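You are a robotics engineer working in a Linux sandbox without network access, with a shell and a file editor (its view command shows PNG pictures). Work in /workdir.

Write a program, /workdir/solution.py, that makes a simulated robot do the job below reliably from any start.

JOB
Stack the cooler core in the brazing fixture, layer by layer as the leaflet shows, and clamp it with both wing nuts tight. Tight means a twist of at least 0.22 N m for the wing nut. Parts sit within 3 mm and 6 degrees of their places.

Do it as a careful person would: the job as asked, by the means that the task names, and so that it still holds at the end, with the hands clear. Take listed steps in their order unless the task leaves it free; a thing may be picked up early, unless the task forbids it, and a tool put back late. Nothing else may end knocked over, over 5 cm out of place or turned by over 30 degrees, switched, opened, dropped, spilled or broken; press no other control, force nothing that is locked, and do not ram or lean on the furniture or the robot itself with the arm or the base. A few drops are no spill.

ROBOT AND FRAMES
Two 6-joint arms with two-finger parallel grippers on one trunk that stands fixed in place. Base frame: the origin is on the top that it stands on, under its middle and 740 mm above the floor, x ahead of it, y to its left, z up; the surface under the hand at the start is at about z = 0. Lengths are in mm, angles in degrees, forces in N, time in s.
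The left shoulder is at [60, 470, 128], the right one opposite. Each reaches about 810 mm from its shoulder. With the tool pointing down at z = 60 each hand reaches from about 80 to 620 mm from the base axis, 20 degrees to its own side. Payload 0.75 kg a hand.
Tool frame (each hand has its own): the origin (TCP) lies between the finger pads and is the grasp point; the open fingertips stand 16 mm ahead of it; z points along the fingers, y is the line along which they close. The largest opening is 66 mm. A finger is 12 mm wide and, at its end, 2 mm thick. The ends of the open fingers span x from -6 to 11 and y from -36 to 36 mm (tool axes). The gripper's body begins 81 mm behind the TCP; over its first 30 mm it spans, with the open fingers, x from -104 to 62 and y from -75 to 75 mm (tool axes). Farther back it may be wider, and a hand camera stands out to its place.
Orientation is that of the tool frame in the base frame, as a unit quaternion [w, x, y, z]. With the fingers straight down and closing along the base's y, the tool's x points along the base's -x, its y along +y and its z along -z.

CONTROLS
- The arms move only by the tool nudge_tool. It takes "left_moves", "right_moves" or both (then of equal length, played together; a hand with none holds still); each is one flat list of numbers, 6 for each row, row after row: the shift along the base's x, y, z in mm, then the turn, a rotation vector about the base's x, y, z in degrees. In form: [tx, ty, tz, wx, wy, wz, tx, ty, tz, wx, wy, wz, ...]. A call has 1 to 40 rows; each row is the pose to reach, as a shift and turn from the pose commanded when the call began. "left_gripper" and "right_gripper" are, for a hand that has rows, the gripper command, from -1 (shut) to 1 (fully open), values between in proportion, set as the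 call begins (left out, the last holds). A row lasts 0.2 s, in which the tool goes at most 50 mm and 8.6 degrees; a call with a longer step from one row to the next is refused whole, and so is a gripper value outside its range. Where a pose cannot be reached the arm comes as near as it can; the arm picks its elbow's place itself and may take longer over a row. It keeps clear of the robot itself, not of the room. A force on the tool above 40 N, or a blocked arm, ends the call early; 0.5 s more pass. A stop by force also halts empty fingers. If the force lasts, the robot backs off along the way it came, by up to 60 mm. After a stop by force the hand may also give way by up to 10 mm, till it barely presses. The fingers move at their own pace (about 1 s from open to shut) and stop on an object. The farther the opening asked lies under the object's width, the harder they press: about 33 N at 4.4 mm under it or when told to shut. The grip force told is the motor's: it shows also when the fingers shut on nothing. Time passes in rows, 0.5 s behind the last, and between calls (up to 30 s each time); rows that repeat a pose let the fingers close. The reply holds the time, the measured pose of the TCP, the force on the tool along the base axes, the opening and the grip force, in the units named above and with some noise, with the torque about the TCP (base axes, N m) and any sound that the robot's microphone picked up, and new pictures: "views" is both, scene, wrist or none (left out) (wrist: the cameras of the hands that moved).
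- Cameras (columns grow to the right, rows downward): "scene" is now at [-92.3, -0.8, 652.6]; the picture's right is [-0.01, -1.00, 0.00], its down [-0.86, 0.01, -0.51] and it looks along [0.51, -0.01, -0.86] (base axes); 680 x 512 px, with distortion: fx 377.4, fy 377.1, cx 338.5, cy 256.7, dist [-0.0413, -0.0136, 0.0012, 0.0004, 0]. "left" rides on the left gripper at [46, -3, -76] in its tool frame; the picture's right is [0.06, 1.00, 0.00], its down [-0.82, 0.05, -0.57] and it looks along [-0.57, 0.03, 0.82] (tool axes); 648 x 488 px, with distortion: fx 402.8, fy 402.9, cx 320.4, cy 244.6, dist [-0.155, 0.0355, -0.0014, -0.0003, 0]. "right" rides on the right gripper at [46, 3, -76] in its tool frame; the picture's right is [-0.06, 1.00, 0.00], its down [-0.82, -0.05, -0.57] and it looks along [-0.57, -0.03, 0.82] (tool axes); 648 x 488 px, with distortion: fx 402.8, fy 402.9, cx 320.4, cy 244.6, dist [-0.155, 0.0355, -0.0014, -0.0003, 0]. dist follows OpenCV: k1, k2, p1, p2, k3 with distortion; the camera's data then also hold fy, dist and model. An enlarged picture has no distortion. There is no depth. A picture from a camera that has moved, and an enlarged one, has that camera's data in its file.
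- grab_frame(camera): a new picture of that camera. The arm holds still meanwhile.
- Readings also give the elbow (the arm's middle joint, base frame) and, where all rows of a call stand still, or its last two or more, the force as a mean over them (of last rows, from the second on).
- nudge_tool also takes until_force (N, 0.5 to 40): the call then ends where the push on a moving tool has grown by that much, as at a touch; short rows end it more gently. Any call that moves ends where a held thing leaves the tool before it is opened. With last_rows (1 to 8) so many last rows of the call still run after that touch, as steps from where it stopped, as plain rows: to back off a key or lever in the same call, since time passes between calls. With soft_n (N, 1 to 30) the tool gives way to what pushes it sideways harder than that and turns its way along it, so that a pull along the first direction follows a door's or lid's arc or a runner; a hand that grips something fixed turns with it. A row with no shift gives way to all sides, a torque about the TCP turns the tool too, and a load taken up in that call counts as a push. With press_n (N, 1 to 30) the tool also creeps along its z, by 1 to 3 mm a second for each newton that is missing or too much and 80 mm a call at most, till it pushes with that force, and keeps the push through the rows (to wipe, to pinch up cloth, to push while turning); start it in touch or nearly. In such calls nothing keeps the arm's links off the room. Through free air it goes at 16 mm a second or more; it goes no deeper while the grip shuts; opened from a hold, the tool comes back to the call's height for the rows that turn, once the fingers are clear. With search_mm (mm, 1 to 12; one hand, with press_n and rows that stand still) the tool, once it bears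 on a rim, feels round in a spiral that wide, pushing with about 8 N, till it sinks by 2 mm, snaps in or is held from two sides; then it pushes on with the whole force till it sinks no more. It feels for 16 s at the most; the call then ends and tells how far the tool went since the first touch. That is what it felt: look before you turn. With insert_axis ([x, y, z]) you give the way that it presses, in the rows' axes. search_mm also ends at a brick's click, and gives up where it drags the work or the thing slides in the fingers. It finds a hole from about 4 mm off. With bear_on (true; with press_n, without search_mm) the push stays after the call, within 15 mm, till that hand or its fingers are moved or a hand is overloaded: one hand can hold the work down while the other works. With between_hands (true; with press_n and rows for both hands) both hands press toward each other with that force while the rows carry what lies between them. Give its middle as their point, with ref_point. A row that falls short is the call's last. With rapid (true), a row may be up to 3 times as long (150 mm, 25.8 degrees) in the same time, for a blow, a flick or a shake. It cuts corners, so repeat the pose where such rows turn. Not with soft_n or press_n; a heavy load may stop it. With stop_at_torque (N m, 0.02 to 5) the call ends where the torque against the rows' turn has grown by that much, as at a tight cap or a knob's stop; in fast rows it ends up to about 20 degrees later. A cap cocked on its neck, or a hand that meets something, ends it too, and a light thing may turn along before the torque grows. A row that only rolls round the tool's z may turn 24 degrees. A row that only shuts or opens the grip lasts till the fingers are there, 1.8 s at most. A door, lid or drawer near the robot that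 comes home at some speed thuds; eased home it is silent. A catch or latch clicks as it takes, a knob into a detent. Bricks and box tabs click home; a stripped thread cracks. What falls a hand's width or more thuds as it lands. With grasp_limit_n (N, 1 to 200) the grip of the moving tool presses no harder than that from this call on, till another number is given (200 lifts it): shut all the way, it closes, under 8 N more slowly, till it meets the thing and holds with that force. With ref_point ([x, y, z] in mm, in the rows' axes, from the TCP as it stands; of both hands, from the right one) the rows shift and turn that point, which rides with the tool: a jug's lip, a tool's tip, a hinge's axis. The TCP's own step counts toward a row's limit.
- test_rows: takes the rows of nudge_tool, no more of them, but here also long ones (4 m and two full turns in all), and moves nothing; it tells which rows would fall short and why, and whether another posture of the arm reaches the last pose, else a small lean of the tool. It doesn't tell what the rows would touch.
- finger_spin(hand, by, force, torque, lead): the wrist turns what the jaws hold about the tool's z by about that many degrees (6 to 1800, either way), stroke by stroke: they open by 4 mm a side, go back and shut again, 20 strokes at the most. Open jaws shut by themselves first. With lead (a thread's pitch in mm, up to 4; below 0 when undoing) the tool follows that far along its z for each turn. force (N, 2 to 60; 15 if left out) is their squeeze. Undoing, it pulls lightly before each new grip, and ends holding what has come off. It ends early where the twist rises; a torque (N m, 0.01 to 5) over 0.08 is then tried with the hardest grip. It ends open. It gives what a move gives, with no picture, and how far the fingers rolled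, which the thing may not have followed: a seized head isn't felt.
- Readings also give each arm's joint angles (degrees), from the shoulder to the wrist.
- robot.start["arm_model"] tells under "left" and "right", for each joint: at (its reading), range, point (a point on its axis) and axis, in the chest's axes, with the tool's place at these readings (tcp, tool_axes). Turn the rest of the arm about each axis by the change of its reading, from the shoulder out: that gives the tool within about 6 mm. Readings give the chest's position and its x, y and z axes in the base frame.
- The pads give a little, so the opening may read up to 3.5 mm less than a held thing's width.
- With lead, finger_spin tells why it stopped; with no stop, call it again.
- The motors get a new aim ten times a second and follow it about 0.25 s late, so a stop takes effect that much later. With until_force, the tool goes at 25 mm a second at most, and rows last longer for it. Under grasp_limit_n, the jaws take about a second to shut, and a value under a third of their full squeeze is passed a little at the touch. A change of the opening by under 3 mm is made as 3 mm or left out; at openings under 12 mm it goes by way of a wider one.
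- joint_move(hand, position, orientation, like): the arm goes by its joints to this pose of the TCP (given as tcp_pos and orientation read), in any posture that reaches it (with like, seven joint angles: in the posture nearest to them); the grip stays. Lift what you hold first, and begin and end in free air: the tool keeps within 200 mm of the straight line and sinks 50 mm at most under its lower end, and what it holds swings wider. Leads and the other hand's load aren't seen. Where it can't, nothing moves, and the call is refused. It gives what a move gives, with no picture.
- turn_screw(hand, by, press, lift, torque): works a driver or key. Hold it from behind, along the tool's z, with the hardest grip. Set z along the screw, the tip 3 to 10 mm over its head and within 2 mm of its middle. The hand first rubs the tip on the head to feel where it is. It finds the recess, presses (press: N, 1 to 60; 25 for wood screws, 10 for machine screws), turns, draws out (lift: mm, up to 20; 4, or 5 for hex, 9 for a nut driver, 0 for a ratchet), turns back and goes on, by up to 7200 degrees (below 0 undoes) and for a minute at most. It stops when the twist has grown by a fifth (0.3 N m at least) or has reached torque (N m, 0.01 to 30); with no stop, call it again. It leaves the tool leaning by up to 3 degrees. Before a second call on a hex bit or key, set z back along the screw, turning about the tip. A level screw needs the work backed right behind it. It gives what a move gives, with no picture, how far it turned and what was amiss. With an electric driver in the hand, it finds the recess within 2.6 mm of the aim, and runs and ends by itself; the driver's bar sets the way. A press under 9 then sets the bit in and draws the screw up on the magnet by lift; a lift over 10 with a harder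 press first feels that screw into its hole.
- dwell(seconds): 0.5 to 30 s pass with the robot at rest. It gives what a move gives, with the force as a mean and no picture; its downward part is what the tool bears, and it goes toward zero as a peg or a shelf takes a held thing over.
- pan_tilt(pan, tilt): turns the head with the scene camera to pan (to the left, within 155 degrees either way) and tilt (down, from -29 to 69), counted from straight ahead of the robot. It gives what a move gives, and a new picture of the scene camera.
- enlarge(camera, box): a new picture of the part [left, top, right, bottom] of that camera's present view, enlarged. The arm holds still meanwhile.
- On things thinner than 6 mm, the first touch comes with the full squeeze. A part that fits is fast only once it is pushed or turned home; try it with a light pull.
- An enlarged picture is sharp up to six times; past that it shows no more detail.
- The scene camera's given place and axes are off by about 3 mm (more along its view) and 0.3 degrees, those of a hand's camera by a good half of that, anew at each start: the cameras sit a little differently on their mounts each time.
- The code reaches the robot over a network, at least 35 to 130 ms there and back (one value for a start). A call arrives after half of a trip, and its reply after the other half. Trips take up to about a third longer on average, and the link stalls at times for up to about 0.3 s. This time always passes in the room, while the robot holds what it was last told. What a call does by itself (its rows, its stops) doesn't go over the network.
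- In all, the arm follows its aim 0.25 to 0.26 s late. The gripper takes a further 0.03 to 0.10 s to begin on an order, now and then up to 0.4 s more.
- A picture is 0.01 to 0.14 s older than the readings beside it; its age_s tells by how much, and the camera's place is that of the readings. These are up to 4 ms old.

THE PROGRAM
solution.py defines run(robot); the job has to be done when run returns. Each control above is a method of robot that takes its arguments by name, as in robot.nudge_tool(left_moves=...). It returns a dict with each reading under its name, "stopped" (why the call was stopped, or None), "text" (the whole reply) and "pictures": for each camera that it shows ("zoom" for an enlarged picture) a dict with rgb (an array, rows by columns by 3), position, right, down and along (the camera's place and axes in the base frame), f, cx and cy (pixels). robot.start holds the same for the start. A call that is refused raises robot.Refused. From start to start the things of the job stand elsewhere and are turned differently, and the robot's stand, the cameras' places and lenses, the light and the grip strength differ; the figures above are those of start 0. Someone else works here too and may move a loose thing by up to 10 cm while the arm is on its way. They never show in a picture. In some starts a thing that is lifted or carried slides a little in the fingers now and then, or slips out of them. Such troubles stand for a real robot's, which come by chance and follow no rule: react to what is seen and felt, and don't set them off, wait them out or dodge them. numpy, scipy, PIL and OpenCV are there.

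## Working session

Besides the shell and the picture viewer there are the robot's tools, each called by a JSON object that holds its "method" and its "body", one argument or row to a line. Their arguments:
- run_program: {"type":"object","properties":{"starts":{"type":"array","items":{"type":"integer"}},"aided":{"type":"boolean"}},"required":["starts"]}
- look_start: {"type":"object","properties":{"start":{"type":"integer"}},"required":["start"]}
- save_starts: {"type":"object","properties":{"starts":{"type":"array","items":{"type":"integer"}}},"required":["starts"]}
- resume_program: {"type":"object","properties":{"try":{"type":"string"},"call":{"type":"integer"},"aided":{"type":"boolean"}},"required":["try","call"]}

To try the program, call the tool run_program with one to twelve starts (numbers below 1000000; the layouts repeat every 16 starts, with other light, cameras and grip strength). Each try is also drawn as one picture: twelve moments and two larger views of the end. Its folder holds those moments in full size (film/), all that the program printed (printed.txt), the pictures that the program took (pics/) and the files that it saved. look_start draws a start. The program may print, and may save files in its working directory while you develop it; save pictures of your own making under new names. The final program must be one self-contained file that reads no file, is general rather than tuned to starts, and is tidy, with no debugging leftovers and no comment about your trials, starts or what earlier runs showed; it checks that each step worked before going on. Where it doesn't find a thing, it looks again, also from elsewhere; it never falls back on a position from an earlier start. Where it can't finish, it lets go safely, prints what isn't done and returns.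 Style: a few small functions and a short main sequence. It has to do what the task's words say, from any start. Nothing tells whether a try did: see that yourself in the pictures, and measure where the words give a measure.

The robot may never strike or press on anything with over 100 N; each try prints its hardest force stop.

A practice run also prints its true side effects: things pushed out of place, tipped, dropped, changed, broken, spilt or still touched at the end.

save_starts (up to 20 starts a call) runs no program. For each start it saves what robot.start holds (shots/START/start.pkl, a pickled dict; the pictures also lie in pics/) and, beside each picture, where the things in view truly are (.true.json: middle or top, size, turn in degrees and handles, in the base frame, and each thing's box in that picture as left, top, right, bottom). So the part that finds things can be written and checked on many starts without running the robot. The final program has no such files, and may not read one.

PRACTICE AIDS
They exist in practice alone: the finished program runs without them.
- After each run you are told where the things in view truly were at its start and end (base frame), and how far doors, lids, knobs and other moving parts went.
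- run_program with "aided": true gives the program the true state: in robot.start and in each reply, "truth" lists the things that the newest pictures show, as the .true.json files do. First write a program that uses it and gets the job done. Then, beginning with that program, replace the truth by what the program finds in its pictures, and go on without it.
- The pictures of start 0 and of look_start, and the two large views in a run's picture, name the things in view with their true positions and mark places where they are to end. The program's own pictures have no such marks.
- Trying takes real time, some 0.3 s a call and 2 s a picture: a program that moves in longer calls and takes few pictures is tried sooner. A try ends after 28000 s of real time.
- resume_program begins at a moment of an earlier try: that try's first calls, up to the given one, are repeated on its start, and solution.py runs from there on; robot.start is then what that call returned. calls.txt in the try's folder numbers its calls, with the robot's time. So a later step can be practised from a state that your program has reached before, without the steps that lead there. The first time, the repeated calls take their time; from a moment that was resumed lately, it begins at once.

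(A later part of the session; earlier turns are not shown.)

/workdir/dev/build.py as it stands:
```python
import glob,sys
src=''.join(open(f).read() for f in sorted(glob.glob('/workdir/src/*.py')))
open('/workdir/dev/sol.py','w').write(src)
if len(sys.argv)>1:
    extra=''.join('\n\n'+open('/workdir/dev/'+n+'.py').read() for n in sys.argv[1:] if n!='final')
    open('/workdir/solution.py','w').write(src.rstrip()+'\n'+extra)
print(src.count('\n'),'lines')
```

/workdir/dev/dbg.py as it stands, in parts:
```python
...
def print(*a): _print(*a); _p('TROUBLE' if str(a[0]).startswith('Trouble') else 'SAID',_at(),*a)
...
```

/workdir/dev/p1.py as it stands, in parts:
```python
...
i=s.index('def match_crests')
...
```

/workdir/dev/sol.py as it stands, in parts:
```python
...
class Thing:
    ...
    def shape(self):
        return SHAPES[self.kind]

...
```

{"method": "run_program", "body": {
  "starts": [334,335,336,337,338,339,340,341,342,343,344,345]
}}

```text
start 334: the program ran to its end; ended at 2154 s after 1025 calls; force stops 0; side effects: none; picture: runs/068_start334/film.png
truly, at the start (base frame, mm): thick side plate middle [396.0, -228.0, 15.0], turned -93.0 degrees; short bar middle [328.0, -391.0, 5.0], turned -34.0 degrees; short bar middle [483.0, -202.0, 5.0], turned 57.0 degrees; wide fin middle [332.0, 305.0, 5.0], turned -90.0 degrees; thin parting sheet middle [311.0, -223.0, 13.0], turned -93.0 degrees; long bar middle [573.0, 386.0, 5.0], turned -137.0 degrees; long bar middle [547.0, 96.0, 5.0], turned 101.0 degrees; narrow fin middle [415.0, 333.0, 5.0], turned -78.0 degrees; thin parting sheet middle [226.0, -219.0, 13.0], turned -93.0 degrees; short bar middle [352.0, 175.0, 5.0], turned -111.0 degrees; short bar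 middle [431.0, 143.0, 5.0], turned -81.0 degrees; wide fin middle [197.0, 330.0, 5.0], turned -2.0 degrees; thick side plate middle [141.0, -214.0, 15.0], turned -93.0 degrees; graphite block middle [388.0, 31.0, 5.0], turned 89.0 degrees; pressure bar middle [494.0, 82.0, 5.0], turned -88.0 degrees; wing nut middle [467.0, -306.0, 10.0], turned -64.0 degrees
truly, at the end (base frame, mm): thick side plate middle [260.0, 71.0, 52.0], turned 90.0 degrees; short bar middle [260.0, 145.0, 45.0], turned 90.0 degrees; wide fin middle [261.0, 69.0, 22.0], turned 90.0 degrees; thin parting sheet middle [261.0, 71.0, 39.0], turned 90.0 degrees; long bar middle [238.0, 70.0, 33.0], turned -90.0 degrees; short bar middle [261.0, 145.0, 22.0], turned 90.0 degrees; wide fin middle [260.0, 71.0, 45.0], turned -90.0 degrees; thick side plate middle [261.0, 71.0, 14.0], turned 90.0 degrees; graphite block middle [261.0, 70.0, 60.0], turned -90.0 degrees; pressure bar middle [260.0, 70.0, 70.0], turned -90.0 degrees; wing nut middle [260.0, -14.0, 85.0], turned -170.0 degrees; wing nut middle [260.0, 155.0, 85.0], turned 17.0 degrees; short threaded boss middle [245.0, 540.0, 12.0], turned 0.0 degrees; star knob middle [320.0, 540.0, 14.0], turned 0.0 degrees; foot plate middle [245.0, 622.0, 8.0], turned -90.0 degrees; tank lid middle [330.0, 630.0, 6.0], turned -90.0 degrees
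Trouble: the graphite block does not lie in its place.
The core is stacked and both wing nuts are tight.

start 335: the program ran to its end; ended at 2050 s after 1017 calls; force stops 0; side effects: none; picture: runs/068_start335/film.png
truly, at the start (base frame, mm): thick side plate middle [519.0, -190.0, 15.0], turned -94.0 degrees; short bar middle [361.0, -51.0, 5.0], turned 115.0 degrees; short bar middle [281.0, -290.0, 5.0], turned 108.0 degrees; wide fin middle [315.0, 344.0, 5.0], turned -82.0 degrees; thin parting sheet middle [434.0, -184.0, 13.0], turned -94.0 degrees; long bar middle [571.0, 311.0, 5.0], turned -79.0 degrees; long bar middle [505.0, 340.0, 5.0], turned 83.0 degrees; narrow fin middle [415.0, 262.0, 5.0], turned -88.0 degrees; thin parting sheet middle [349.0, -179.0, 13.0], turned -94.0 degrees; short bar middle [502.0, -13.0, 5.0], turned -110.0 degrees; short bar middle [429.0, -60.0, 5.0], turned 58.0 degrees; wide fin middle [128.0, 288.0, 5.0], turned 70.0 degrees; thick side plate middle [264.0, -173.0, 15.0], turned -94.0 degrees; graphite block middle [423.0, 62.0, 5.0], turned -91.0 degrees; pressure bar middle [587.0, 100.0, 5.0], turned -96.0 degrees; wing nut middle [479.0, -307.0, 10.0], turned 94.0 degrees
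truly, at the end (base frame, mm): thick side plate middle [260.0, 69.0, 52.0], turned 90.0 degrees; short bar middle [261.0, 145.0, 22.0], turned 90.0 degrees; wide fin middle [261.0, 68.0, 45.0], turned 90.0 degrees; thin parting sheet middle [260.0, 70.0, 39.0], turned 90.0 degrees; long bar middle [237.0, 71.0, 33.0], turned 90.0 degrees; long bar middle [283.0, 68.0, 33.0], turned -90.0 degrees; narrow fin middle [262.0, 69.0, 33.0], turned 90.0 degrees; thin parting sheet middle [260.0, 70.0, 28.0], turned 90.0 degrees; short bar middle [261.0, 145.0, 45.0], turned -90.0 degrees; wide fin middle [261.0, 69.0, 22.0], turned -90.0 degrees; thick side plate middle [260.0, 70.0, 14.0], turned 90.0 degrees; graphite block middle [260.0, 69.0, 60.0], turned -90.0 degrees; pressure bar middle [261.0, 70.0, 70.0], turned -90.0 degrees; wing nut middle [260.0, 155.0, 85.0], turned -110.0 degrees; wing nut middle [260.0, -15.0, 85.0], turned 10.0 degrees; short threaded boss middle [245.0, 540.0, 12.0], turned 0.0 degrees
Trouble: the graphite block is not where it was.
Trouble: the jaws closed to 0 mm on the pressure bar.
The core is stacked and both wing nuts are tight.

start 336: the program ran to its end; ended at 1879 s after 906 calls; force stops 0; side effects: none; picture: runs/068_start336/film.png
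truly, at the start (base frame, mm): thick side plate middle [502.0, -165.0, 15.0], turned -90.0 degrees; short bar middle [570.0, -140.0, 5.0], turned 46.0 degrees; short bar middle [128.0, -176.0, 5.0], turned -37.0 degrees; wide fin middle [321.0, 310.0, 5.0], turned -93.0 degrees; thin parting sheet middle [417.0, -165.0, 13.0], turned -90.0 degrees; long bar middle [513.0, 241.0, 5.0], turned -87.0 degrees; long bar middle [474.0, 468.0, 5.0], turned 2.0 degrees; narrow fin middle [423.0, 344.0, 5.0], turned -109.0 degrees; thin parting sheet middle [332.0, -165.0, 13.0], turned -90.0 degrees; short bar middle [260.0, 240.0, 5.0], turned 16.0 degrees; short bar middle [414.0, 182.0, 5.0], turned -53.0 degrees; wide fin middle [119.0, 282.0, 5.0], turned -96.0 degrees; thick side plate middle [247.0, -165.0, 15.0], turned -90.0 degrees; graphite block middle [404.0, 48.0, 5.0], turned -90.0 degrees; pressure bar middle [499.0, 44.0, 5.0], turned -80.0 degrees; wing nut middle [387.0, -440.0, 10.0], turned 47.0 degrees
truly, at the end (base frame, mm): thick side plate middle [261.0, 70.0, 52.0], turned 90.0 degrees; short bar middle [261.0, 144.0, 45.0], turned 90.0 degrees; wide fin middle [261.0, 68.0, 45.0], turned 90.0 degrees; long bar middle [237.0, 70.0, 33.0], turned -90.0 degrees; thin parting sheet middle [260.0, 69.0, 39.0], turned 90.0 degrees; short bar middle [261.0, 145.0, 22.0], turned 90.0 degrees; wide fin middle [260.0, 69.0, 22.0], turned 90.0 degrees; thick side plate middle [261.0, 70.0, 14.0], turned 90.0 degrees; graphite block middle [261.0, 69.0, 60.0], turned 90.0 degrees; pressure bar middle [260.0, 69.0, 70.0], turned 90.0 degrees; wing nut middle [260.0, 154.0, 85.0], turned -166.0 degrees; wing nut middle [260.0, -15.0, 85.0], turned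 34.0 degrees; short threaded boss middle [245.0, 540.0, 12.0], turned 0.0 degrees; star knob middle [320.0, 540.0, 14.0], turned 0.0 degrees; foot plate middle [245.0, 622.0, 8.0], turned -90.0 degrees; tank lid middle [330.0, 630.0, 6.0], turned -90.0 degrees
The core is stacked and both wing nuts are tight.

start 337: the program ran to its end; ended at 2002 s after 958 calls; force stops 0; side effects: none; picture: runs/068_start337/film.png
truly, at the start (base frame, mm): thick side plate middle [452.0, -215.0, 15.0], turned -90.0 degrees; short bar middle [378.0, -417.0, 5.0], turned 61.0 degrees; short bar middle [297.0, -396.0, 5.0], turned -128.0 degrees; wide fin middle [288.0, 302.0, 5.0], turned -83.0 degrees; thin parting sheet middle [367.0, -215.0, 13.0], turned -90.0 degrees; long bar middle [519.0, 333.0, 5.0], turned -152.0 degrees; long bar middle [438.0, 163.0, 5.0], turned -90.0 degrees; narrow fin middle [378.0, 288.0, 5.0], turned -94.0 degrees; thin parting sheet middle [282.0, -215.0, 13.0], turned -90.0 degrees; short bar middle [477.0, -94.0, 5.0], turned 65.0 degrees; short bar middle [400.0, -62.0, 5.0], turned 101.0 degrees; wide fin middle [145.0, 271.0, 5.0], turned -171.0 degrees; thick side plate middle [197.0, -215.0, 15.0], turned -90.0 degrees; graphite block middle [359.0, 52.0, 5.0], turned -80.0 degrees; pressure bar middle [505.0, 88.0, 5.0], turned 110.0 degrees; wing nut middle [431.0, -340.0, 10.0], turned 50.0 degrees
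truly, at the end (base frame, mm): thick side plate middle [210.0, 20.0, 52.0], turned 90.0 degrees; short bar middle [210.0, 96.0, 45.0], turned -90.0 degrees; wide fin middle [211.0, 19.0, 45.0], turned 90.0 degrees; thin parting sheet middle [209.0, 20.0, 39.0], turned 90.0 degrees; long bar middle [189.0, 20.0, 33.0], turned 90.0 degrees; long bar middle [233.0, 19.0, 33.0], turned 90.0 degrees; thin parting sheet middle [210.0, 20.0, 28.0], turned 90.0 degrees; short bar middle [211.0, 96.0, 22.0], turned 90.0 degrees; wide fin middle [211.0, 19.0, 22.0], turned 90.0 degrees; thick side plate middle [210.0, 20.0, 14.0], turned 90.0 degrees; graphite block middle [211.0, 20.0, 60.0], turned 90.0 degrees; pressure bar middle [210.0, 20.0, 70.0], turned -90.0 degrees; wing nut middle [210.0, -65.0, 85.0], turned -164.0 degrees; wing nut middle [210.0, 105.0, 85.0], turned 75.0 degrees; star knob middle [270.0, 490.0, 14.0], turned 0.0 degrees; short threaded boss middle [195.0, 490.0, 12.0], turned 0.0 degrees
Trouble: the short bar is not where it was.
Trouble: the long bar is not where it was.
The core is stacked and both wing nuts are tight.

start 338: the program ran to its end; ended at 1928 s after 1001 calls; force stops 0; side effects: none; picture: runs/068_start338/film.png
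truly, at the start (base frame, mm): thick side plate middle [504.0, -233.0, 15.0], turned -85.0 degrees; short bar middle [78.0, -349.0, 5.0], turned -14.0 degrees; short bar middle [286.0, -401.0, 5.0], turned 139.0 degrees; wide fin middle [323.0, 276.0, 5.0], turned 95.0 degrees; thin parting sheet middle [420.0, -241.0, 13.0], turned -85.0 degrees; long bar middle [592.0, 223.0, 5.0], turned -108.0 degrees; long bar middle [181.0, 284.0, 5.0], turned -125.0 degrees; narrow fin middle [440.0, 222.0, 5.0], turned -87.0 degrees; thin parting sheet middle [335.0, -249.0, 13.0], turned -85.0 degrees; short bar middle [339.0, 13.0, 5.0], turned 19.0 degrees; short bar middle [555.0, 58.0, 5.0], turned 111.0 degrees; wide fin middle [93.0, 117.0, 5.0], turned 9.0 degrees; thick side plate middle [250.0, -256.0, 15.0], turned -85.0 degrees; graphite block middle [436.0, -19.0, 5.0], turned -62.0 degrees; pressure bar middle [111.0, -77.0, 5.0], turned 91.0 degrees; wing nut middle [454.0, -361.0, 10.0], turned -150.0 degrees
truly, at the end (base frame, mm): thick side plate middle [261.0, -29.0, 52.0], turned 90.0 degrees; wide fin middle [261.0, -31.0, 45.0], turned -90.0 degrees; thin parting sheet middle [260.0, -29.0, 39.0], turned 90.0 degrees; long bar middle [238.0, -29.0, 33.0], turned -90.0 degrees; thin parting sheet middle [260.0, -30.0, 28.0], turned 90.0 degrees; short bar middle [259.0, 46.0, 22.0], turned 90.0 degrees; short bar middle [261.0, 44.0, 45.0], turned 90.0 degrees; wide fin middle [261.0, -31.0, 22.0], turned -90.0 degrees; thick side plate middle [260.0, -29.0, 14.0], turned 90.0 degrees; graphite block middle [260.0, -30.0, 60.0], turned -90.0 degrees; pressure bar middle [260.0, -30.0, 70.0], turned -90.0 degrees; wing nut middle [260.0, 55.0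, 85.0], turned -164.0 degrees; wing nut middle [260.0, -115.0, 85.0], turned 64.0 degrees; foot plate middle [245.0, 522.0, 8.0], turned -90.0 degrees; short threaded boss middle [245.0, 440.0, 12.0], turned 0.0 degrees; star knob middle [320.0, 440.0, 14.0], turned 0.0 degrees
The core is stacked and both wing nuts are tight.

start 339: the program ran to its end; ended at 2101 s after 1021 calls; force stops 0; side effects: none; picture: runs/068_start339/film.png
truly, at the start (base frame, mm): thick side plate middle [535.0, -147.0, 15.0], turned -82.0 degrees; short bar middle [478.0, -330.0, 5.0], turned -129.0 degrees; short bar middle [281.0, -352.0, 5.0], turned -155.0 degrees; wide fin middle [423.0, 132.0, 5.0], turned -98.0 degrees; thin parting sheet middle [451.0, -159.0, 13.0], turned -82.0 degrees; long bar middle [493.0, 300.0, 5.0], turned 95.0 degrees; long bar middle [460.0, 305.0, 5.0], turned -90.0 degrees; narrow fin middle [352.0, 362.0, 5.0], turned 35.0 degrees; thin parting sheet middle [367.0, -172.0, 13.0], turned -82.0 degrees; short bar middle [183.0, -302.0, 5.0], turned -87.0 degrees; short bar middle [381.0, -21.0, 5.0], turned -84.0 degrees; wide fin middle [106.0, 304.0, 5.0], turned 134.0 degrees; thick side plate middle [283.0, -185.0, 15.0], turned -82.0 degrees; graphite block middle [555.0, 159.0, 5.0], turned 88.0 degrees; pressure bar middle [496.0, 70.0, 5.0], turned -90.0 degrees; wing nut middle [361.0, -308.0, 10.0], turned -4.0 degrees
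truly, at the end (base frame, mm): thick side plate middle [260.0, 71.0, 52.0], turned -90.0 degrees; short bar middle [260.0, 146.0, 45.0], turned 90.0 degrees; wide fin middle [260.0, 69.0, 22.0], turned 90.0 degrees; thin parting sheet middle [260.0, 71.0, 39.0], turned 90.0 degrees; long bar middle [238.0, 71.0, 33.0], turned 90.0 degrees; thin parting sheet middle [259.0, 70.0, 28.0], turned 90.0 degrees; short bar middle [260.0, 145.0, 22.0], turned -90.0 degrees; wide fin middle [260.0, 71.0, 45.0], turned 90.0 degrees; thick side plate middle [259.0, 70.0, 14.0], turned 90.0 degrees; graphite block middle [259.0, 70.0, 60.0], turned 90.0 degrees; pressure bar middle [260.0, 69.0, 70.0], turned -90.0 degrees; wing nut middle [260.0, -15.0, 85.0], turned -105.0 degrees; wing nut middle [260.0, 155.0, 85.0], turned 7.0 degrees; short threaded boss middle [245.0, 540.0, 12.0], turned 0.0 degrees; star knob middle [320.0, 540.0, 14.0], turned 0.0 degrees; foot plate middle [245.0, 622.0, 8.0], turned -90.0 degrees
Trouble: the wing nut is not where it was.
The core is stacked and both wing nuts are tight.

start 340: the program ran to its end; ended at 1969 s after 921 calls; force stops 0; side effects: none; picture: runs/068_start340/film.png
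truly, at the start (base frame, mm): thick side plate middle [395.0, -172.0, 15.0], turned -94.0 degrees; short bar middle [371.0, -355.0, 5.0], turned -47.0 degrees; short bar middle [320.0, -293.0, 5.0], turned -81.0 degrees; wide fin middle [224.0, 379.0, 5.0], turned -101.0 degrees; thin parting sheet middle [311.0, -165.0, 13.0], turned -94.0 degrees; long bar middle [607.0, 332.0, 5.0], turned -151.0 degrees; long bar middle [410.0, 204.0, 5.0], turned -2.0 degrees; narrow fin middle [406.0, 346.0, 5.0], turned 91.0 degrees; thin parting sheet middle [226.0, -159.0, 13.0], turned -94.0 degrees; short bar middle [477.0, 335.0, 5.0], turned 47.0 degrees; short bar middle [119.0, -6.0, 5.0], turned -58.0 degrees; wide fin middle [152.0, 233.0, 5.0], turned -177.0 degrees; thick side plate middle [141.0, -152.0, 15.0], turned -94.0 degrees; graphite block middle [390.0, 79.0, 5.0], turned -111.0 degrees; pressure bar middle [490.0, 39.0, 5.0], turned -87.0 degrees; wing nut middle [460.0, -324.0, 10.0], turned -68.0 degrees
truly, at the end (base frame, mm): thick side plate middle [260.0, 69.0, 14.0], turned 90.0 degrees; wide fin middle [260.0, 69.0, 44.0], turned 90.0 degrees; thin parting sheet middle [260.0, 70.0, 39.0], turned 90.0 degrees; long bar middle [238.0, 71.0, 33.0], turned -90.0 degrees; long bar middle [283.0, 70.0, 33.0], turned -90.0 degrees; narrow fin middle [262.0, 70.0, 33.0], turned -90.0 degrees; thin parting sheet middle [260.0, 70.0, 27.0], turned 90.0 degrees; short bar middle [260.0, 145.0, 21.0], turned -90.0 degrees; short bar middle [261.0, 145.0, 44.0], turned 90.0 degrees; wide fin middle [261.0, 69.0, 21.0], turned 90.0 degrees; thick side plate middle [261.0, 70.0, 52.0], turned 90.0 degrees; graphite block middle [260.0, 70.0, 59.0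], turned 90.0 degrees; pressure bar middle [261.0, 70.0, 69.0], turned 90.0 degrees; wing nut middle [261.0, -15.0, 84.0], turned 151.0 degrees; wing nut middle [261.0, 155.0, 84.0], turned 52.0 degrees; short threaded boss middle [245.0, 540.0, 12.0], turned 0.0 degrees
The core is stacked and both wing nuts are tight.

start 341: the program ran to its end; ended at 1975 s after 999 calls; force stops 0; side effects: none; picture: runs/068_start341/film.png
truly, at the start (base frame, mm): thick side plate middle [564.0, -285.0, 15.0], turned -95.0 degrees; short bar middle [321.0, -383.0, 5.0], turned 76.0 degrees; short bar middle [79.0, -344.0, 5.0], turned -161.0 degrees; wide fin middle [311.0, 142.0, 5.0], turned -170.0 degrees; thin parting sheet middle [479.0, -278.0, 13.0], turned -95.0 degrees; long bar middle [572.0, 230.0, 5.0], turned -116.0 degrees; long bar middle [455.0, 229.0, 5.0], turned -106.0 degrees; narrow fin middle [380.0, 284.0, 5.0], turned -78.0 degrees; thin parting sheet middle [395.0, -270.0, 13.0], turned -95.0 degrees; short bar middle [106.0, 118.0, 5.0], turned 52.0 degrees; short bar middle [156.0, -85.0, 5.0], turned 54.0 degrees; wide fin middle [133.0, 301.0, 5.0], turned 18.0 degrees; thick side plate middle [310.0, -263.0, 15.0], turned -95.0 degrees; graphite block middle [389.0, -29.0, 5.0], turned -85.0 degrees; pressure bar middle [507.0, -60.0, 5.0], turned -97.0 degrees; wing nut middle [224.0, -350.0, 10.0], turned -117.0 degrees
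truly, at the end (base frame, mm): thick side plate middle [260.0, -31.0, 52.0], turned -90.0 degrees; short bar middle [262.0, 44.0, 45.0], turned 90.0 degrees; wide fin middle [261.0, -32.0, 22.0], turned 90.0 degrees; thin parting sheet middle [260.0, -31.0, 28.0], turned 90.0 degrees; long bar middle [239.0, -31.0, 33.0], turned 90.0 degrees; long bar middle [283.0, -31.0, 33.0], turned -90.0 degrees; narrow fin middle [262.0, -31.0, 33.0], turned 90.0 degrees; thin parting sheet middle [260.0, -31.0, 39.0], turned 90.0 degrees; short bar middle [260.0, 44.0, 22.0], turned -90.0 degrees; wide fin middle [261.0, -32.0, 45.0], turned 90.0 degrees; thick side plate middle [260.0, -30.0, 14.0], turned 90.0 degrees; graphite block middle [260.0, -31.0, 60.0], turned 90.0 degrees; pressure bar middle [260.0, -30.0, 70.0], turned -90.0 degrees; wing nut middle [261.0, 54.0, 85.0], turned -174.0 degrees; wing nut middle [260.0, -115.0, 85.0], turned -146.0 degrees; foot plate middle [245.0, 522.0, 8.0], turned -90.0 degrees
The core is stacked and both wing nuts are tight.

start 342: the program ran to its end; ended at 2191 s after 1759 calls; force stops 0; side effects: none; picture: runs/068_start342/film.png
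truly, at the start (base frame, mm): thick side plate middle [510.0, -206.0, 15.0], turned -92.0 degrees; short bar middle [523.0, 34.0, 5.0], turned -99.0 degrees; short bar middle [458.0, 39.0, 5.0], turned -176.0 degrees; wide fin middle [310.0, 337.0, 5.0], turned -78.0 degrees; thin parting sheet middle [425.0, -203.0, 13.0], turned -92.0 degrees; long bar middle [460.0, 278.0, 5.0], turned -87.0 degrees; long bar middle [550.0, 178.0, 5.0], turned 85.0 degrees; narrow fin middle [397.0, 341.0, 5.0], turned -87.0 degrees; thin parting sheet middle [340.0, -200.0, 13.0], turned -92.0 degrees; short bar middle [163.0, 253.0, 5.0], turned 60.0 degrees; short bar middle [169.0, 68.0, 5.0], turned 9.0 degrees; wide fin middle [205.0, 420.0, 5.0], turned 72.0 degrees; thick side plate middle [255.0, -197.0, 15.0], turned -92.0 degrees; graphite block middle [417.0, 121.0, 5.0], turned 2.0 degrees; pressure bar middle [604.0, 197.0, 5.0], turned 92.0 degrees; wing nut middle [248.0, -330.0, 10.0], turned -178.0 degrees
truly, at the end (base frame, mm): thick side plate middle [259.0, 71.0, 52.0], turned 90.0 degrees; short bar middle [259.0, 146.0, 45.0], turned 90.0 degrees; wide fin middle [260.0, 69.0, 22.0], turned 90.0 degrees; thin parting sheet middle [260.0, 71.0, 39.0], turned 90.0 degrees; long bar middle [282.0, 70.0, 33.0], turned 90.0 degrees; long bar middle [237.0, 71.0, 33.0], turned -90.0 degrees; narrow fin middle [261.0, 70.0, 33.0], turned 90.0 degrees; thin parting sheet middle [260.0, 71.0, 28.0], turned 90.0 degrees; short bar middle [261.0, 146.0, 22.0], turned -90.0 degrees; wide fin middle [260.0, 70.0, 45.0], turned -90.0 degrees; thick side plate middle [260.0, 70.0, 14.0], turned 90.0 degrees; graphite block middle [260.0, 70.0, 60.0], turned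 -90.0 degrees; pressure bar middle [259.0, 71.0, 70.0], turned -90.0 degrees; wing nut middle [260.0, -14.0, 85.0], turned 72.0 degrees; wing nut middle [260.0, 155.0, 85.0], turned -111.0 degrees; short threaded boss middle [245.0, 540.0, 12.0], turned 0.0 degrees
Trouble: the short bar is caught on something.
Trouble: the pressure bar slipped out of the left hand.
The core is stacked and both wing nuts are tight.

start 343: the program ran to its end; ended at 2008 s after 964 calls; force stops 0; side effects: none; picture: runs/068_start343/film.png
truly, at the start (base frame, mm): thick side plate middle [436.0, -130.0, 15.0], turned -83.0 degrees; short bar middle [284.0, -291.0, 5.0], turned 142.0 degrees; short bar middle [323.0, -364.0, 5.0], turned -121.0 degrees; wide fin middle [322.0, 294.0, 5.0], turned -98.0 degrees; thin parting sheet middle [352.0, -139.0, 13.0], turned -83.0 degrees; long bar middle [529.0, 326.0, 5.0], turned 120.0 degrees; long bar middle [446.0, 318.0, 5.0], turned 92.0 degrees; narrow fin middle [400.0, 296.0, 5.0], turned -88.0 degrees; thin parting sheet middle [268.0, -149.0, 13.0], turned -83.0 degrees; short bar middle [429.0, -2.0, 5.0], turned 88.0 degrees; short bar middle [547.0, 211.0, 5.0], turned 2.0 degrees; wide fin middle [160.0, 264.0, 5.0], turned -3.0 degrees; thick side plate middle [183.0, -159.0, 15.0], turned -83.0 degrees; graphite block middle [377.0, 108.0, 5.0], turned -103.0 degrees; pressure bar middle [487.0, 91.0, 5.0], turned -89.0 degrees; wing nut middle [559.0, -355.0, 10.0], turned 47.0 degrees
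truly, at the end (base frame, mm): thick side plate middle [259.0, 69.0, 52.0], turned 90.0 degrees; short bar middle [260.0, 145.0, 45.0], turned -90.0 degrees; wide fin middle [260.0, 68.0, 45.0], turned 90.0 degrees; thin parting sheet middle [259.0, 69.0, 39.0], turned 90.0 degrees; long bar middle [282.0, 68.0, 33.0], turned -90.0 degrees; long bar middle [237.0, 69.0, 33.0], turned -90.0 degrees; thin parting sheet middle [260.0, 70.0, 28.0], turned 90.0 degrees; short bar middle [260.0, 145.0, 22.0], turned 90.0 degrees; wide fin middle [260.0, 68.0, 22.0], turned 90.0 degrees; thick side plate middle [259.0, 70.0, 14.0], turned 90.0 degrees; graphite block middle [260.0, 69.0, 60.0], turned 90.0 degrees; pressure bar middle [260.0, 69.0, 70.0], turned -90.0 degrees; wing nut middle [260.0, -15.0, 85.0], turned -107.0 degrees; wing nut middle [259.0, 154.0, 85.0], turned 74.0 degrees; short threaded boss middle [245.0, 540.0, 12.0], turned 0.0 degrees; star knob middle [320.0, 540.0, 14.0], turned 0.0 degrees
Trouble: the short bar is not where it was.
The core is stacked and both wing nuts are tight.

start 344: the program ran to its end; ended at 1925 s after 930 calls; force stops 0; side effects: none; picture: runs/068_start344/film.png
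truly, at the start (base frame, mm): thick side plate middle [487.0, -229.0, 15.0], turned -92.0 degrees; short bar middle [482.0, -388.0, 5.0], turned -148.0 degrees; short bar middle [434.0, -110.0, 5.0], turned 81.0 degrees; wide fin middle [315.0, 281.0, 5.0], turned -73.0 degrees; thin parting sheet middle [402.0, -226.0, 13.0], turned -92.0 degrees; long bar middle [556.0, 219.0, 5.0], turned 117.0 degrees; long bar middle [457.0, 337.0, 5.0], turned 82.0 degrees; narrow fin middle [407.0, 281.0, 5.0], turned -91.0 degrees; thin parting sheet middle [317.0, -224.0, 13.0], turned -92.0 degrees; short bar middle [441.0, 161.0, 5.0], turned -134.0 degrees; short bar middle [272.0, 179.0, 5.0], turned -108.0 degrees; wide fin middle [184.0, 280.0, 5.0], turned 83.0 degrees; thick side plate middle [232.0, -221.0, 15.0], turned -92.0 degrees; graphite block middle [380.0, 39.0, 5.0], turned -104.0 degrees; pressure bar middle [549.0, -18.0, 5.0], turned -122.0 degrees; wing nut middle [224.0, -364.0, 10.0], turned -129.0 degrees
truly, at the end (base frame, mm): thick side plate middle [260.0, 19.0, 52.0], turned 90.0 degrees; wide fin middle [261.0, 19.0, 45.0], turned 90.0 degrees; thin parting sheet middle [260.0, 20.0, 39.0], turned 90.0 degrees; long bar middle [238.0, 20.0, 33.0], turned -90.0 degrees; thin parting sheet middle [260.0, 20.0, 28.0], turned 90.0 degrees; short bar middle [260.0, 95.0, 45.0], turned 90.0 degrees; short bar middle [261.0, 95.0, 22.0], turned -90.0 degrees; wide fin middle [261.0, 18.0, 22.0], turned -90.0 degrees; thick side plate middle [259.0, 19.0, 14.0], turned 90.0 degrees; graphite block middle [260.0, 19.0, 60.0], turned 90.0 degrees; pressure bar middle [260.0, 19.0, 70.0], turned -90.0 degrees; wing nut middle [260.0, -65.0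, 85.0], turned 74.0 degrees; wing nut middle [260.0, 104.0, 85.0], turned -168.0 degrees; short threaded boss middle [245.0, 490.0, 12.0], turned 0.0 degrees; star knob middle [320.0, 490.0, 14.0], turned 0.0 degrees; foot plate middle [245.0, 572.0, 8.0], turned -90.0 degrees
The core is stacked and both wing nuts are tight.

start 345: the program ran to its end; ended at 1961 s after 951 calls; force stops 0; side effects: none; picture: runs/068_start345/film.png
truly, at the start (base frame, mm): thick side plate middle [502.0, -165.0, 15.0], turned -90.0 degrees; short bar middle [370.0, -323.0, 5.0], turned -151.0 degrees; short bar middle [112.0, -254.0, 5.0], turned 74.0 degrees; wide fin middle [294.0, 353.0, 5.0], turned -100.0 degrees; thin parting sheet middle [417.0, -165.0, 13.0], turned -90.0 degrees; long bar middle [531.0, 308.0, 5.0], turned 85.0 degrees; long bar middle [411.0, 198.0, 5.0], turned 179.0 degrees; narrow fin middle [407.0, 337.0, 5.0], turned -80.0 degrees; thin parting sheet middle [332.0, -165.0, 13.0], turned -90.0 degrees; short bar middle [396.0, -53.0, 5.0], turned 151.0 degrees; short bar middle [141.0, 202.0, 5.0], turned -82.0 degrees; wide fin middle [66.0, 301.0, 5.0], turned -68.0 degrees; thick side plate middle [247.0, -165.0, 15.0], turned -90.0 degrees; graphite block middle [406.0, 91.0, 5.0], turned -98.0 degrees; pressure bar middle [540.0, 60.0, 5.0], turned 72.0 degrees; wing nut middle [305.0, -392.0, 10.0], turned -2.0 degrees
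truly, at the end (base frame, mm): thick side plate middle [260.0, 71.0, 52.0], turned 90.0 degrees; short bar middle [262.0, 144.0, 45.0], turned -90.0 degrees; wide fin middle [260.0, 71.0, 22.0], turned 90.0 degrees; thin parting sheet middle [260.0, 71.0, 39.0], turned 90.0 degrees; long bar middle [283.0, 70.0, 33.0], turned -90.0 degrees; long bar middle [237.0, 70.0, 33.0], turned 90.0 degrees; thin parting sheet middle [260.0, 71.0, 28.0], turned 90.0 degrees; short bar middle [259.0, 146.0, 22.0], turned 90.0 degrees; wide fin middle [261.0, 69.0, 45.0], turned -90.0 degrees; thick side plate middle [260.0, 70.0, 14.0], turned 90.0 degrees; graphite block middle [260.0, 70.0, 59.0], turned 90.0 degrees; pressure bar middle [260.0, 71.0, 69.0], turned 90.0 degrees; wing nut middle [260.0, -14.0, 85.0], turned -110.0 degrees; wing nut middle [260.0, 155.0, 84.0], turned -82.0 degrees; short threaded boss middle [245.0, 540.0, 12.0], turned 0.0 degrees; star knob middle [320.0, 540.0, 14.0], turned 0.0 degrees
The core is stacked and both wing nuts are tight.
```

```bash
cd /workdir; ls runs/068_start342 runs/068_start342/film; python3 -c "
from PIL import Image
print(Image.open('runs/068_start342/film.png').size)"; cp solution.py dev/solution_068.py
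```

```text
runs/068_start342:
calls.txt
film
film.png
pics
printed.txt
solution.py

runs/068_start342/film:
00_0s.png
01_87s.png
02_218s.png
03_388s.png
04_616s.png
05_788s.png
06_1117s.png
07_1438s.png
08_1611s.png
09_1720s.png
10_2004s.png
11_2191s.png
(1280, 1000)
```

View /workdir/runs/068_start342/film.png

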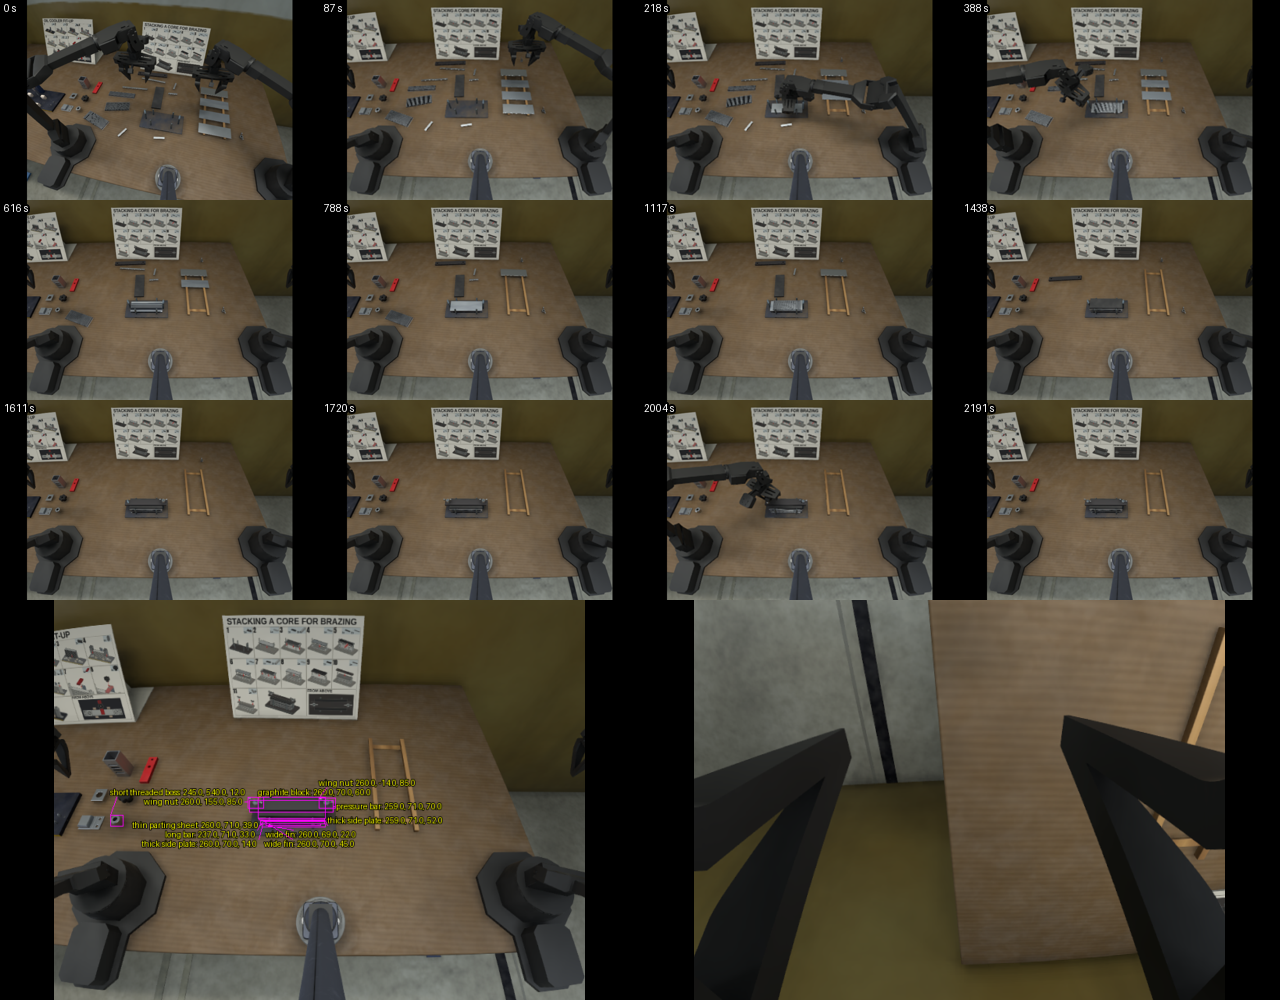

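```bash
cd /workdir; python3 - <<'E'
import glob,cv2,numpy as np,os
rows=[]
for s in range(334,346):
    key=lambda f:int(os.path.basename(f).split('_')[0])
    z=sorted(glob.glob(f'runs/068_start{s}/pics/*_zoom.png'),key=key)
    ims=[cv2.imread(f) for f in z[-4:]]
    im=max(ims[::-1],key=lambda i:i.shape[1]/i.shape[0])
    im=cv2.resize(im,(600,int(600*im.shape[0]/im.shape[1])),interpolation=cv2.INTER_AREA)
    h=im.shape[0]; im=im[max(0,h//2-150):h//2+150]; im=cv2.copyMakeBorder(im,0,300-im.shape[0],0,0,0)
    im=np.clip(255*(im/255.)**0.7,0,255).astype(np.uint8)
    cv2.putText(im,str(s),(4,20),0,.7,(0,0,255),2); rows.append(im)
cv2.imwrite('v.png',np.vstack([np.hstack(rows[i:i+3]) for i in range(0,12,3)]))
E
grep -c test_rows runs/068_start342/calls.txt
```

```text
737
```

View /workdir/v.png

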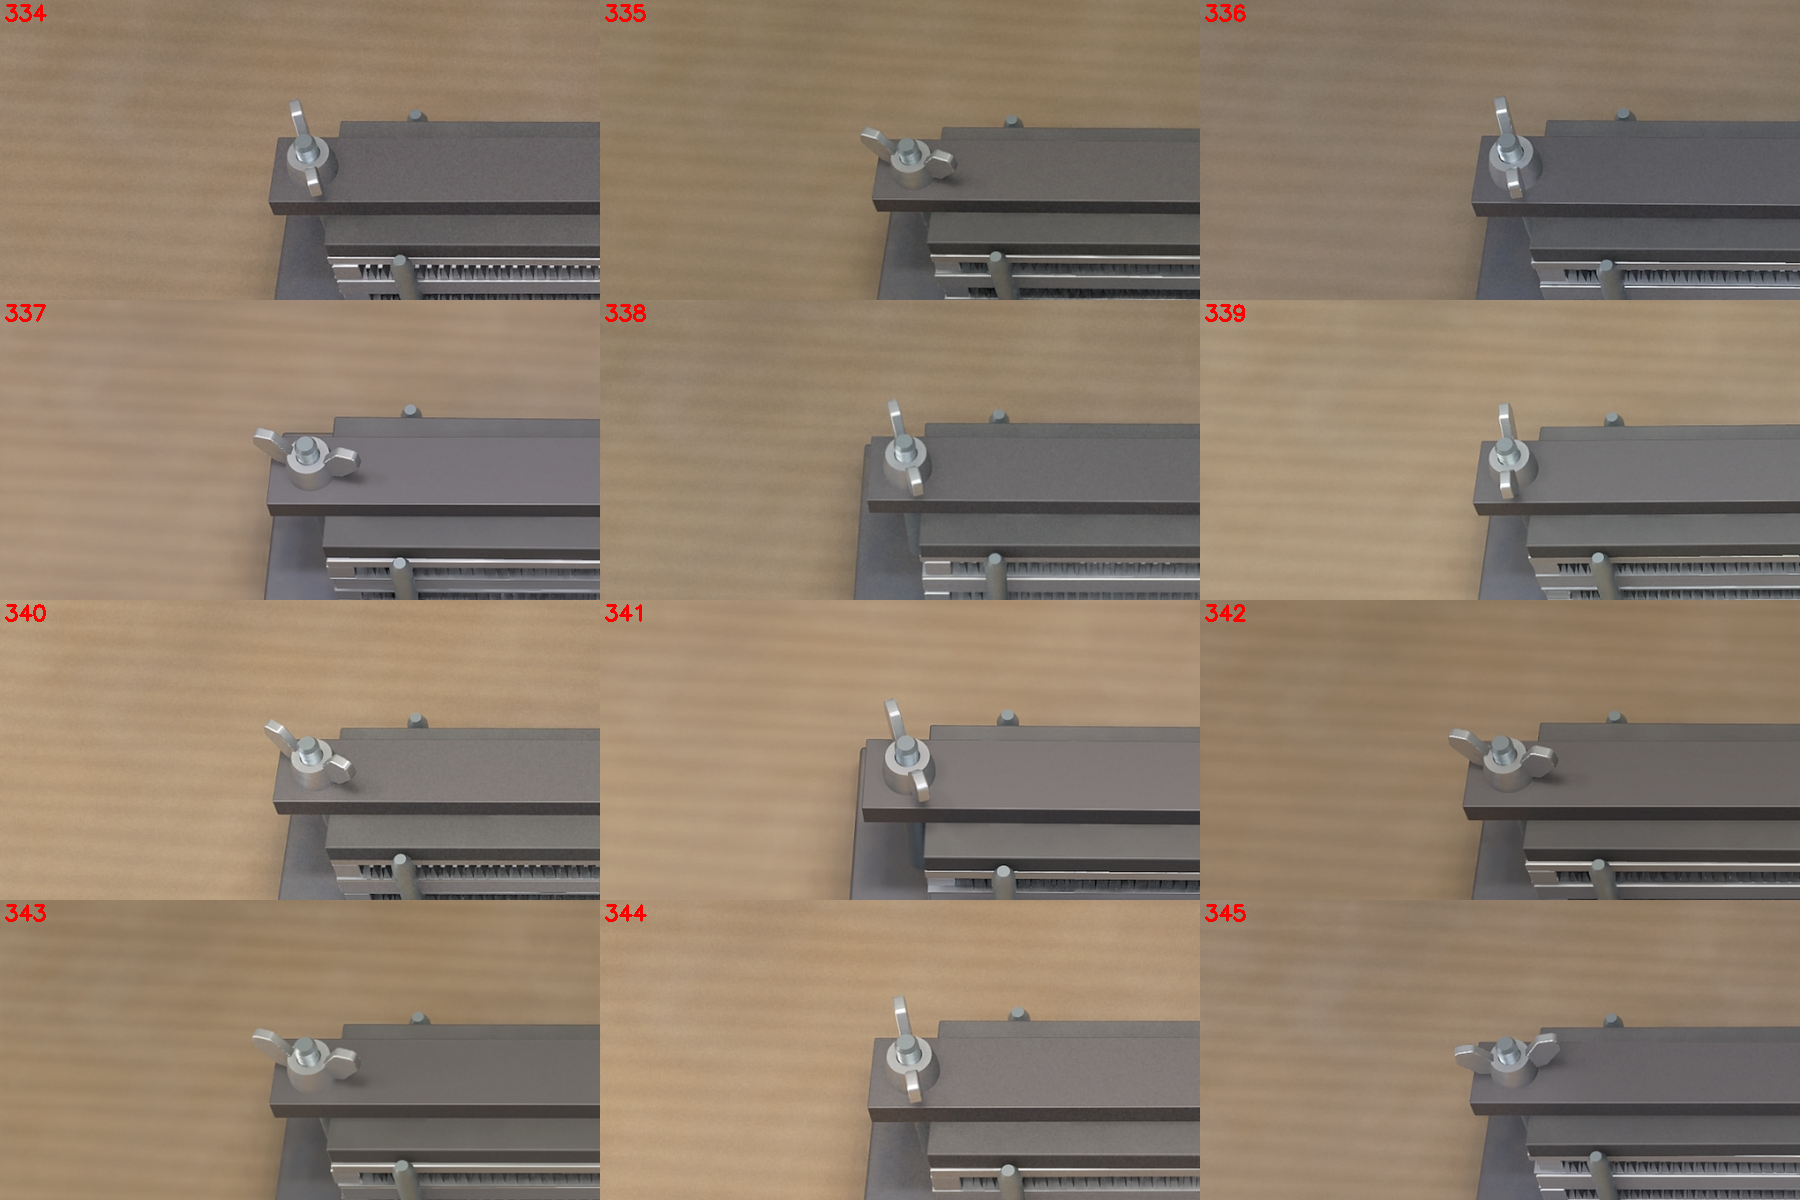

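```bash
cd /workdir; python3 - <<'E'
import glob,cv2,numpy as np,os
rows=[]
for s in range(334,346):
    key=lambda f:int(os.path.basename(f).split('_')[0])
    z=sorted(glob.glob(f'runs/068_start{s}/pics/*_zoom.png'),key=key)
    im=cv2.imread(z[-2])
    im=cv2.resize(im,(660,int(660*im.shape[0]/im.shape[1])),interpolation=cv2.INTER_AREA)
    h=im.shape[0]; im=im[max(0,h//2-150):h//2+150]; im=cv2.copyMakeBorder(im,0,300-im.shape[0],0,0,0)
    im=np.clip(255*(im/255.)**0.7,0,255).astype(np.uint8)
    cv2.putText(im,str(s),(4,20),0,.7,(0,0,255),2); rows.append(im)
cv2.imwrite('v.png',np.vstack([np.hstack(rows[i:i+3]) for i in range(0,12,3)]))
E
```

```text
(no output)
```

View /workdir/v.png

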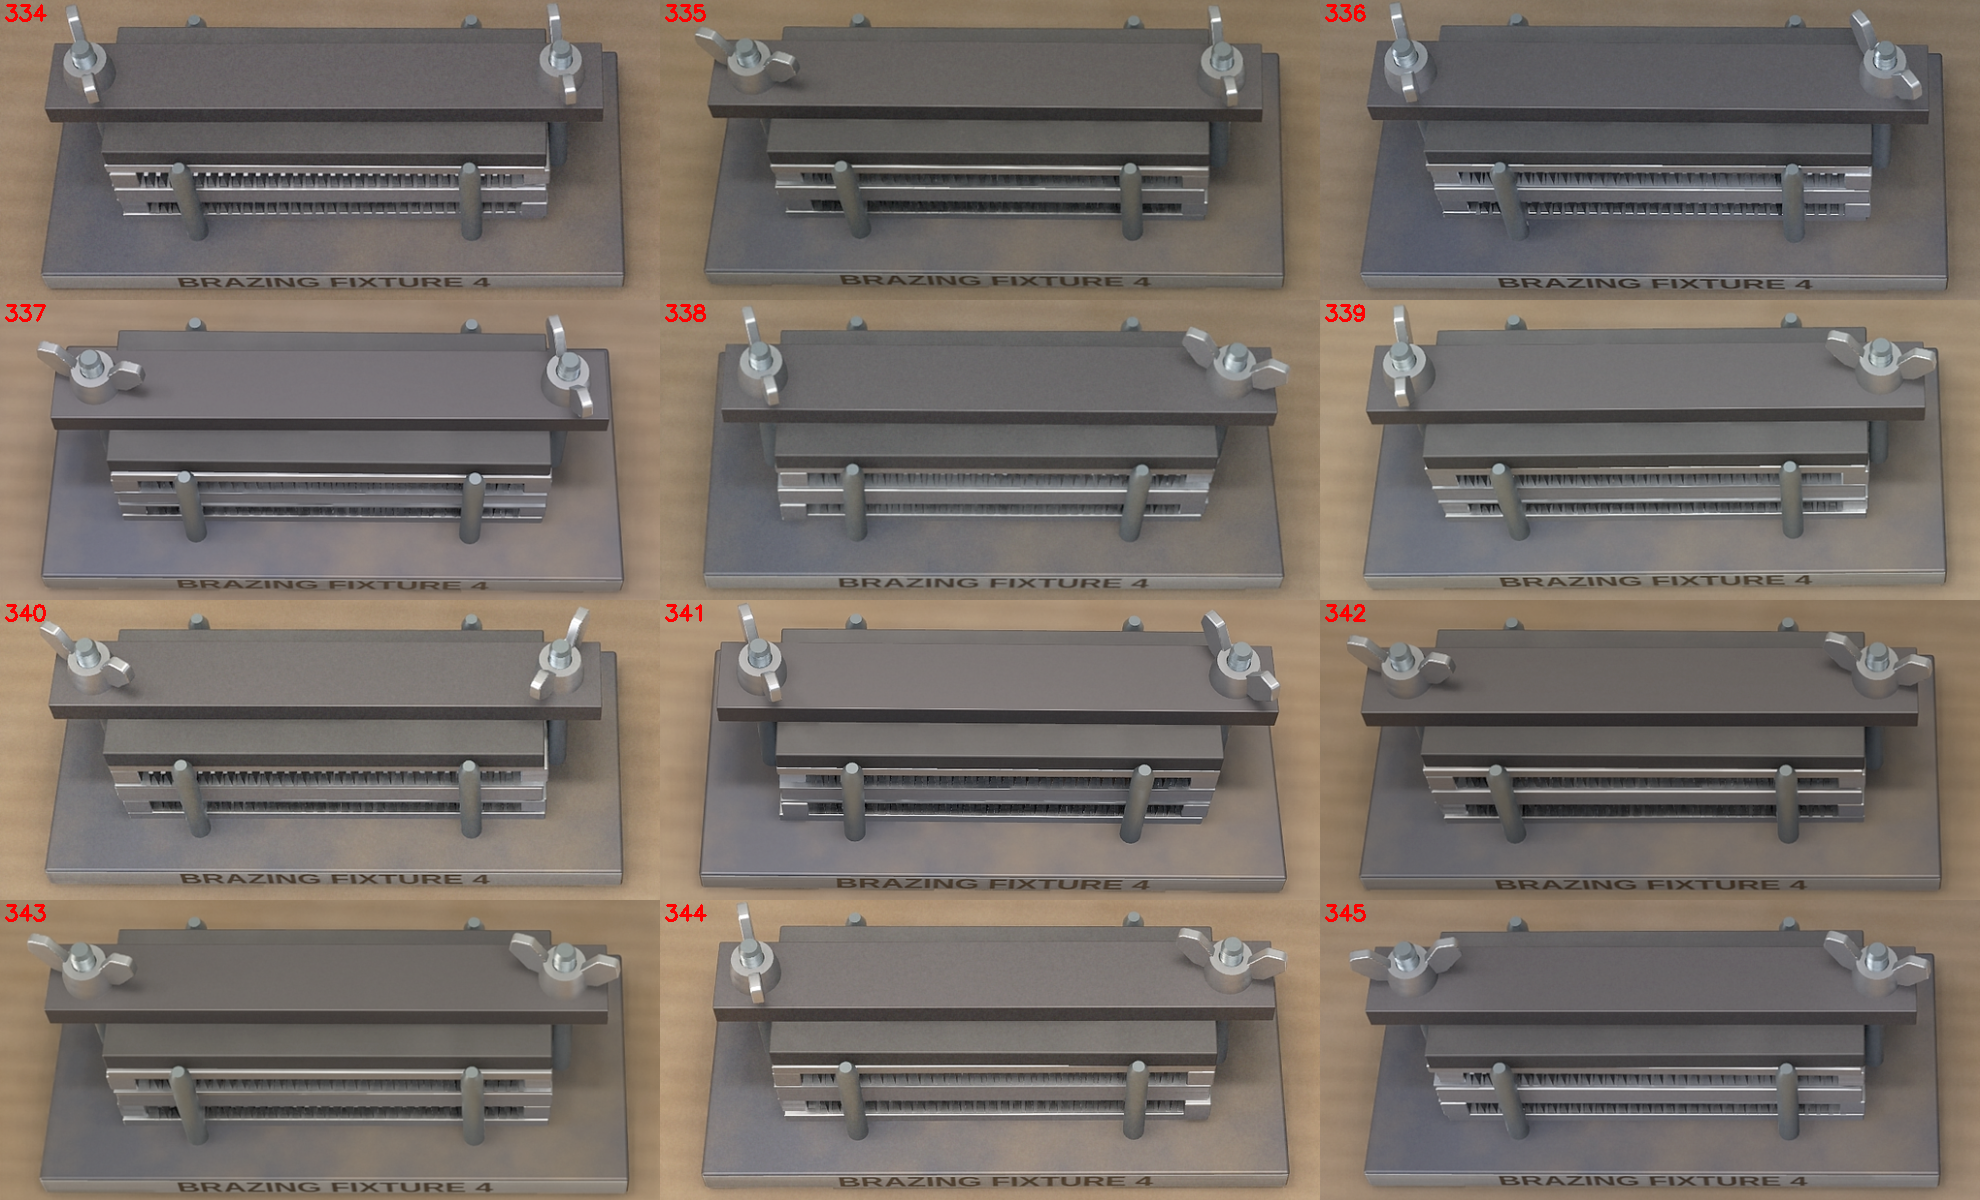

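```bash
cd /workdir/dev; cat x0.py; python3 build.py dbg x0; df -h /workdir | tail -1
```

```text
run=_wrap(run)
2049 lines
/dev/vda        252G   27G   55G  33% /
```

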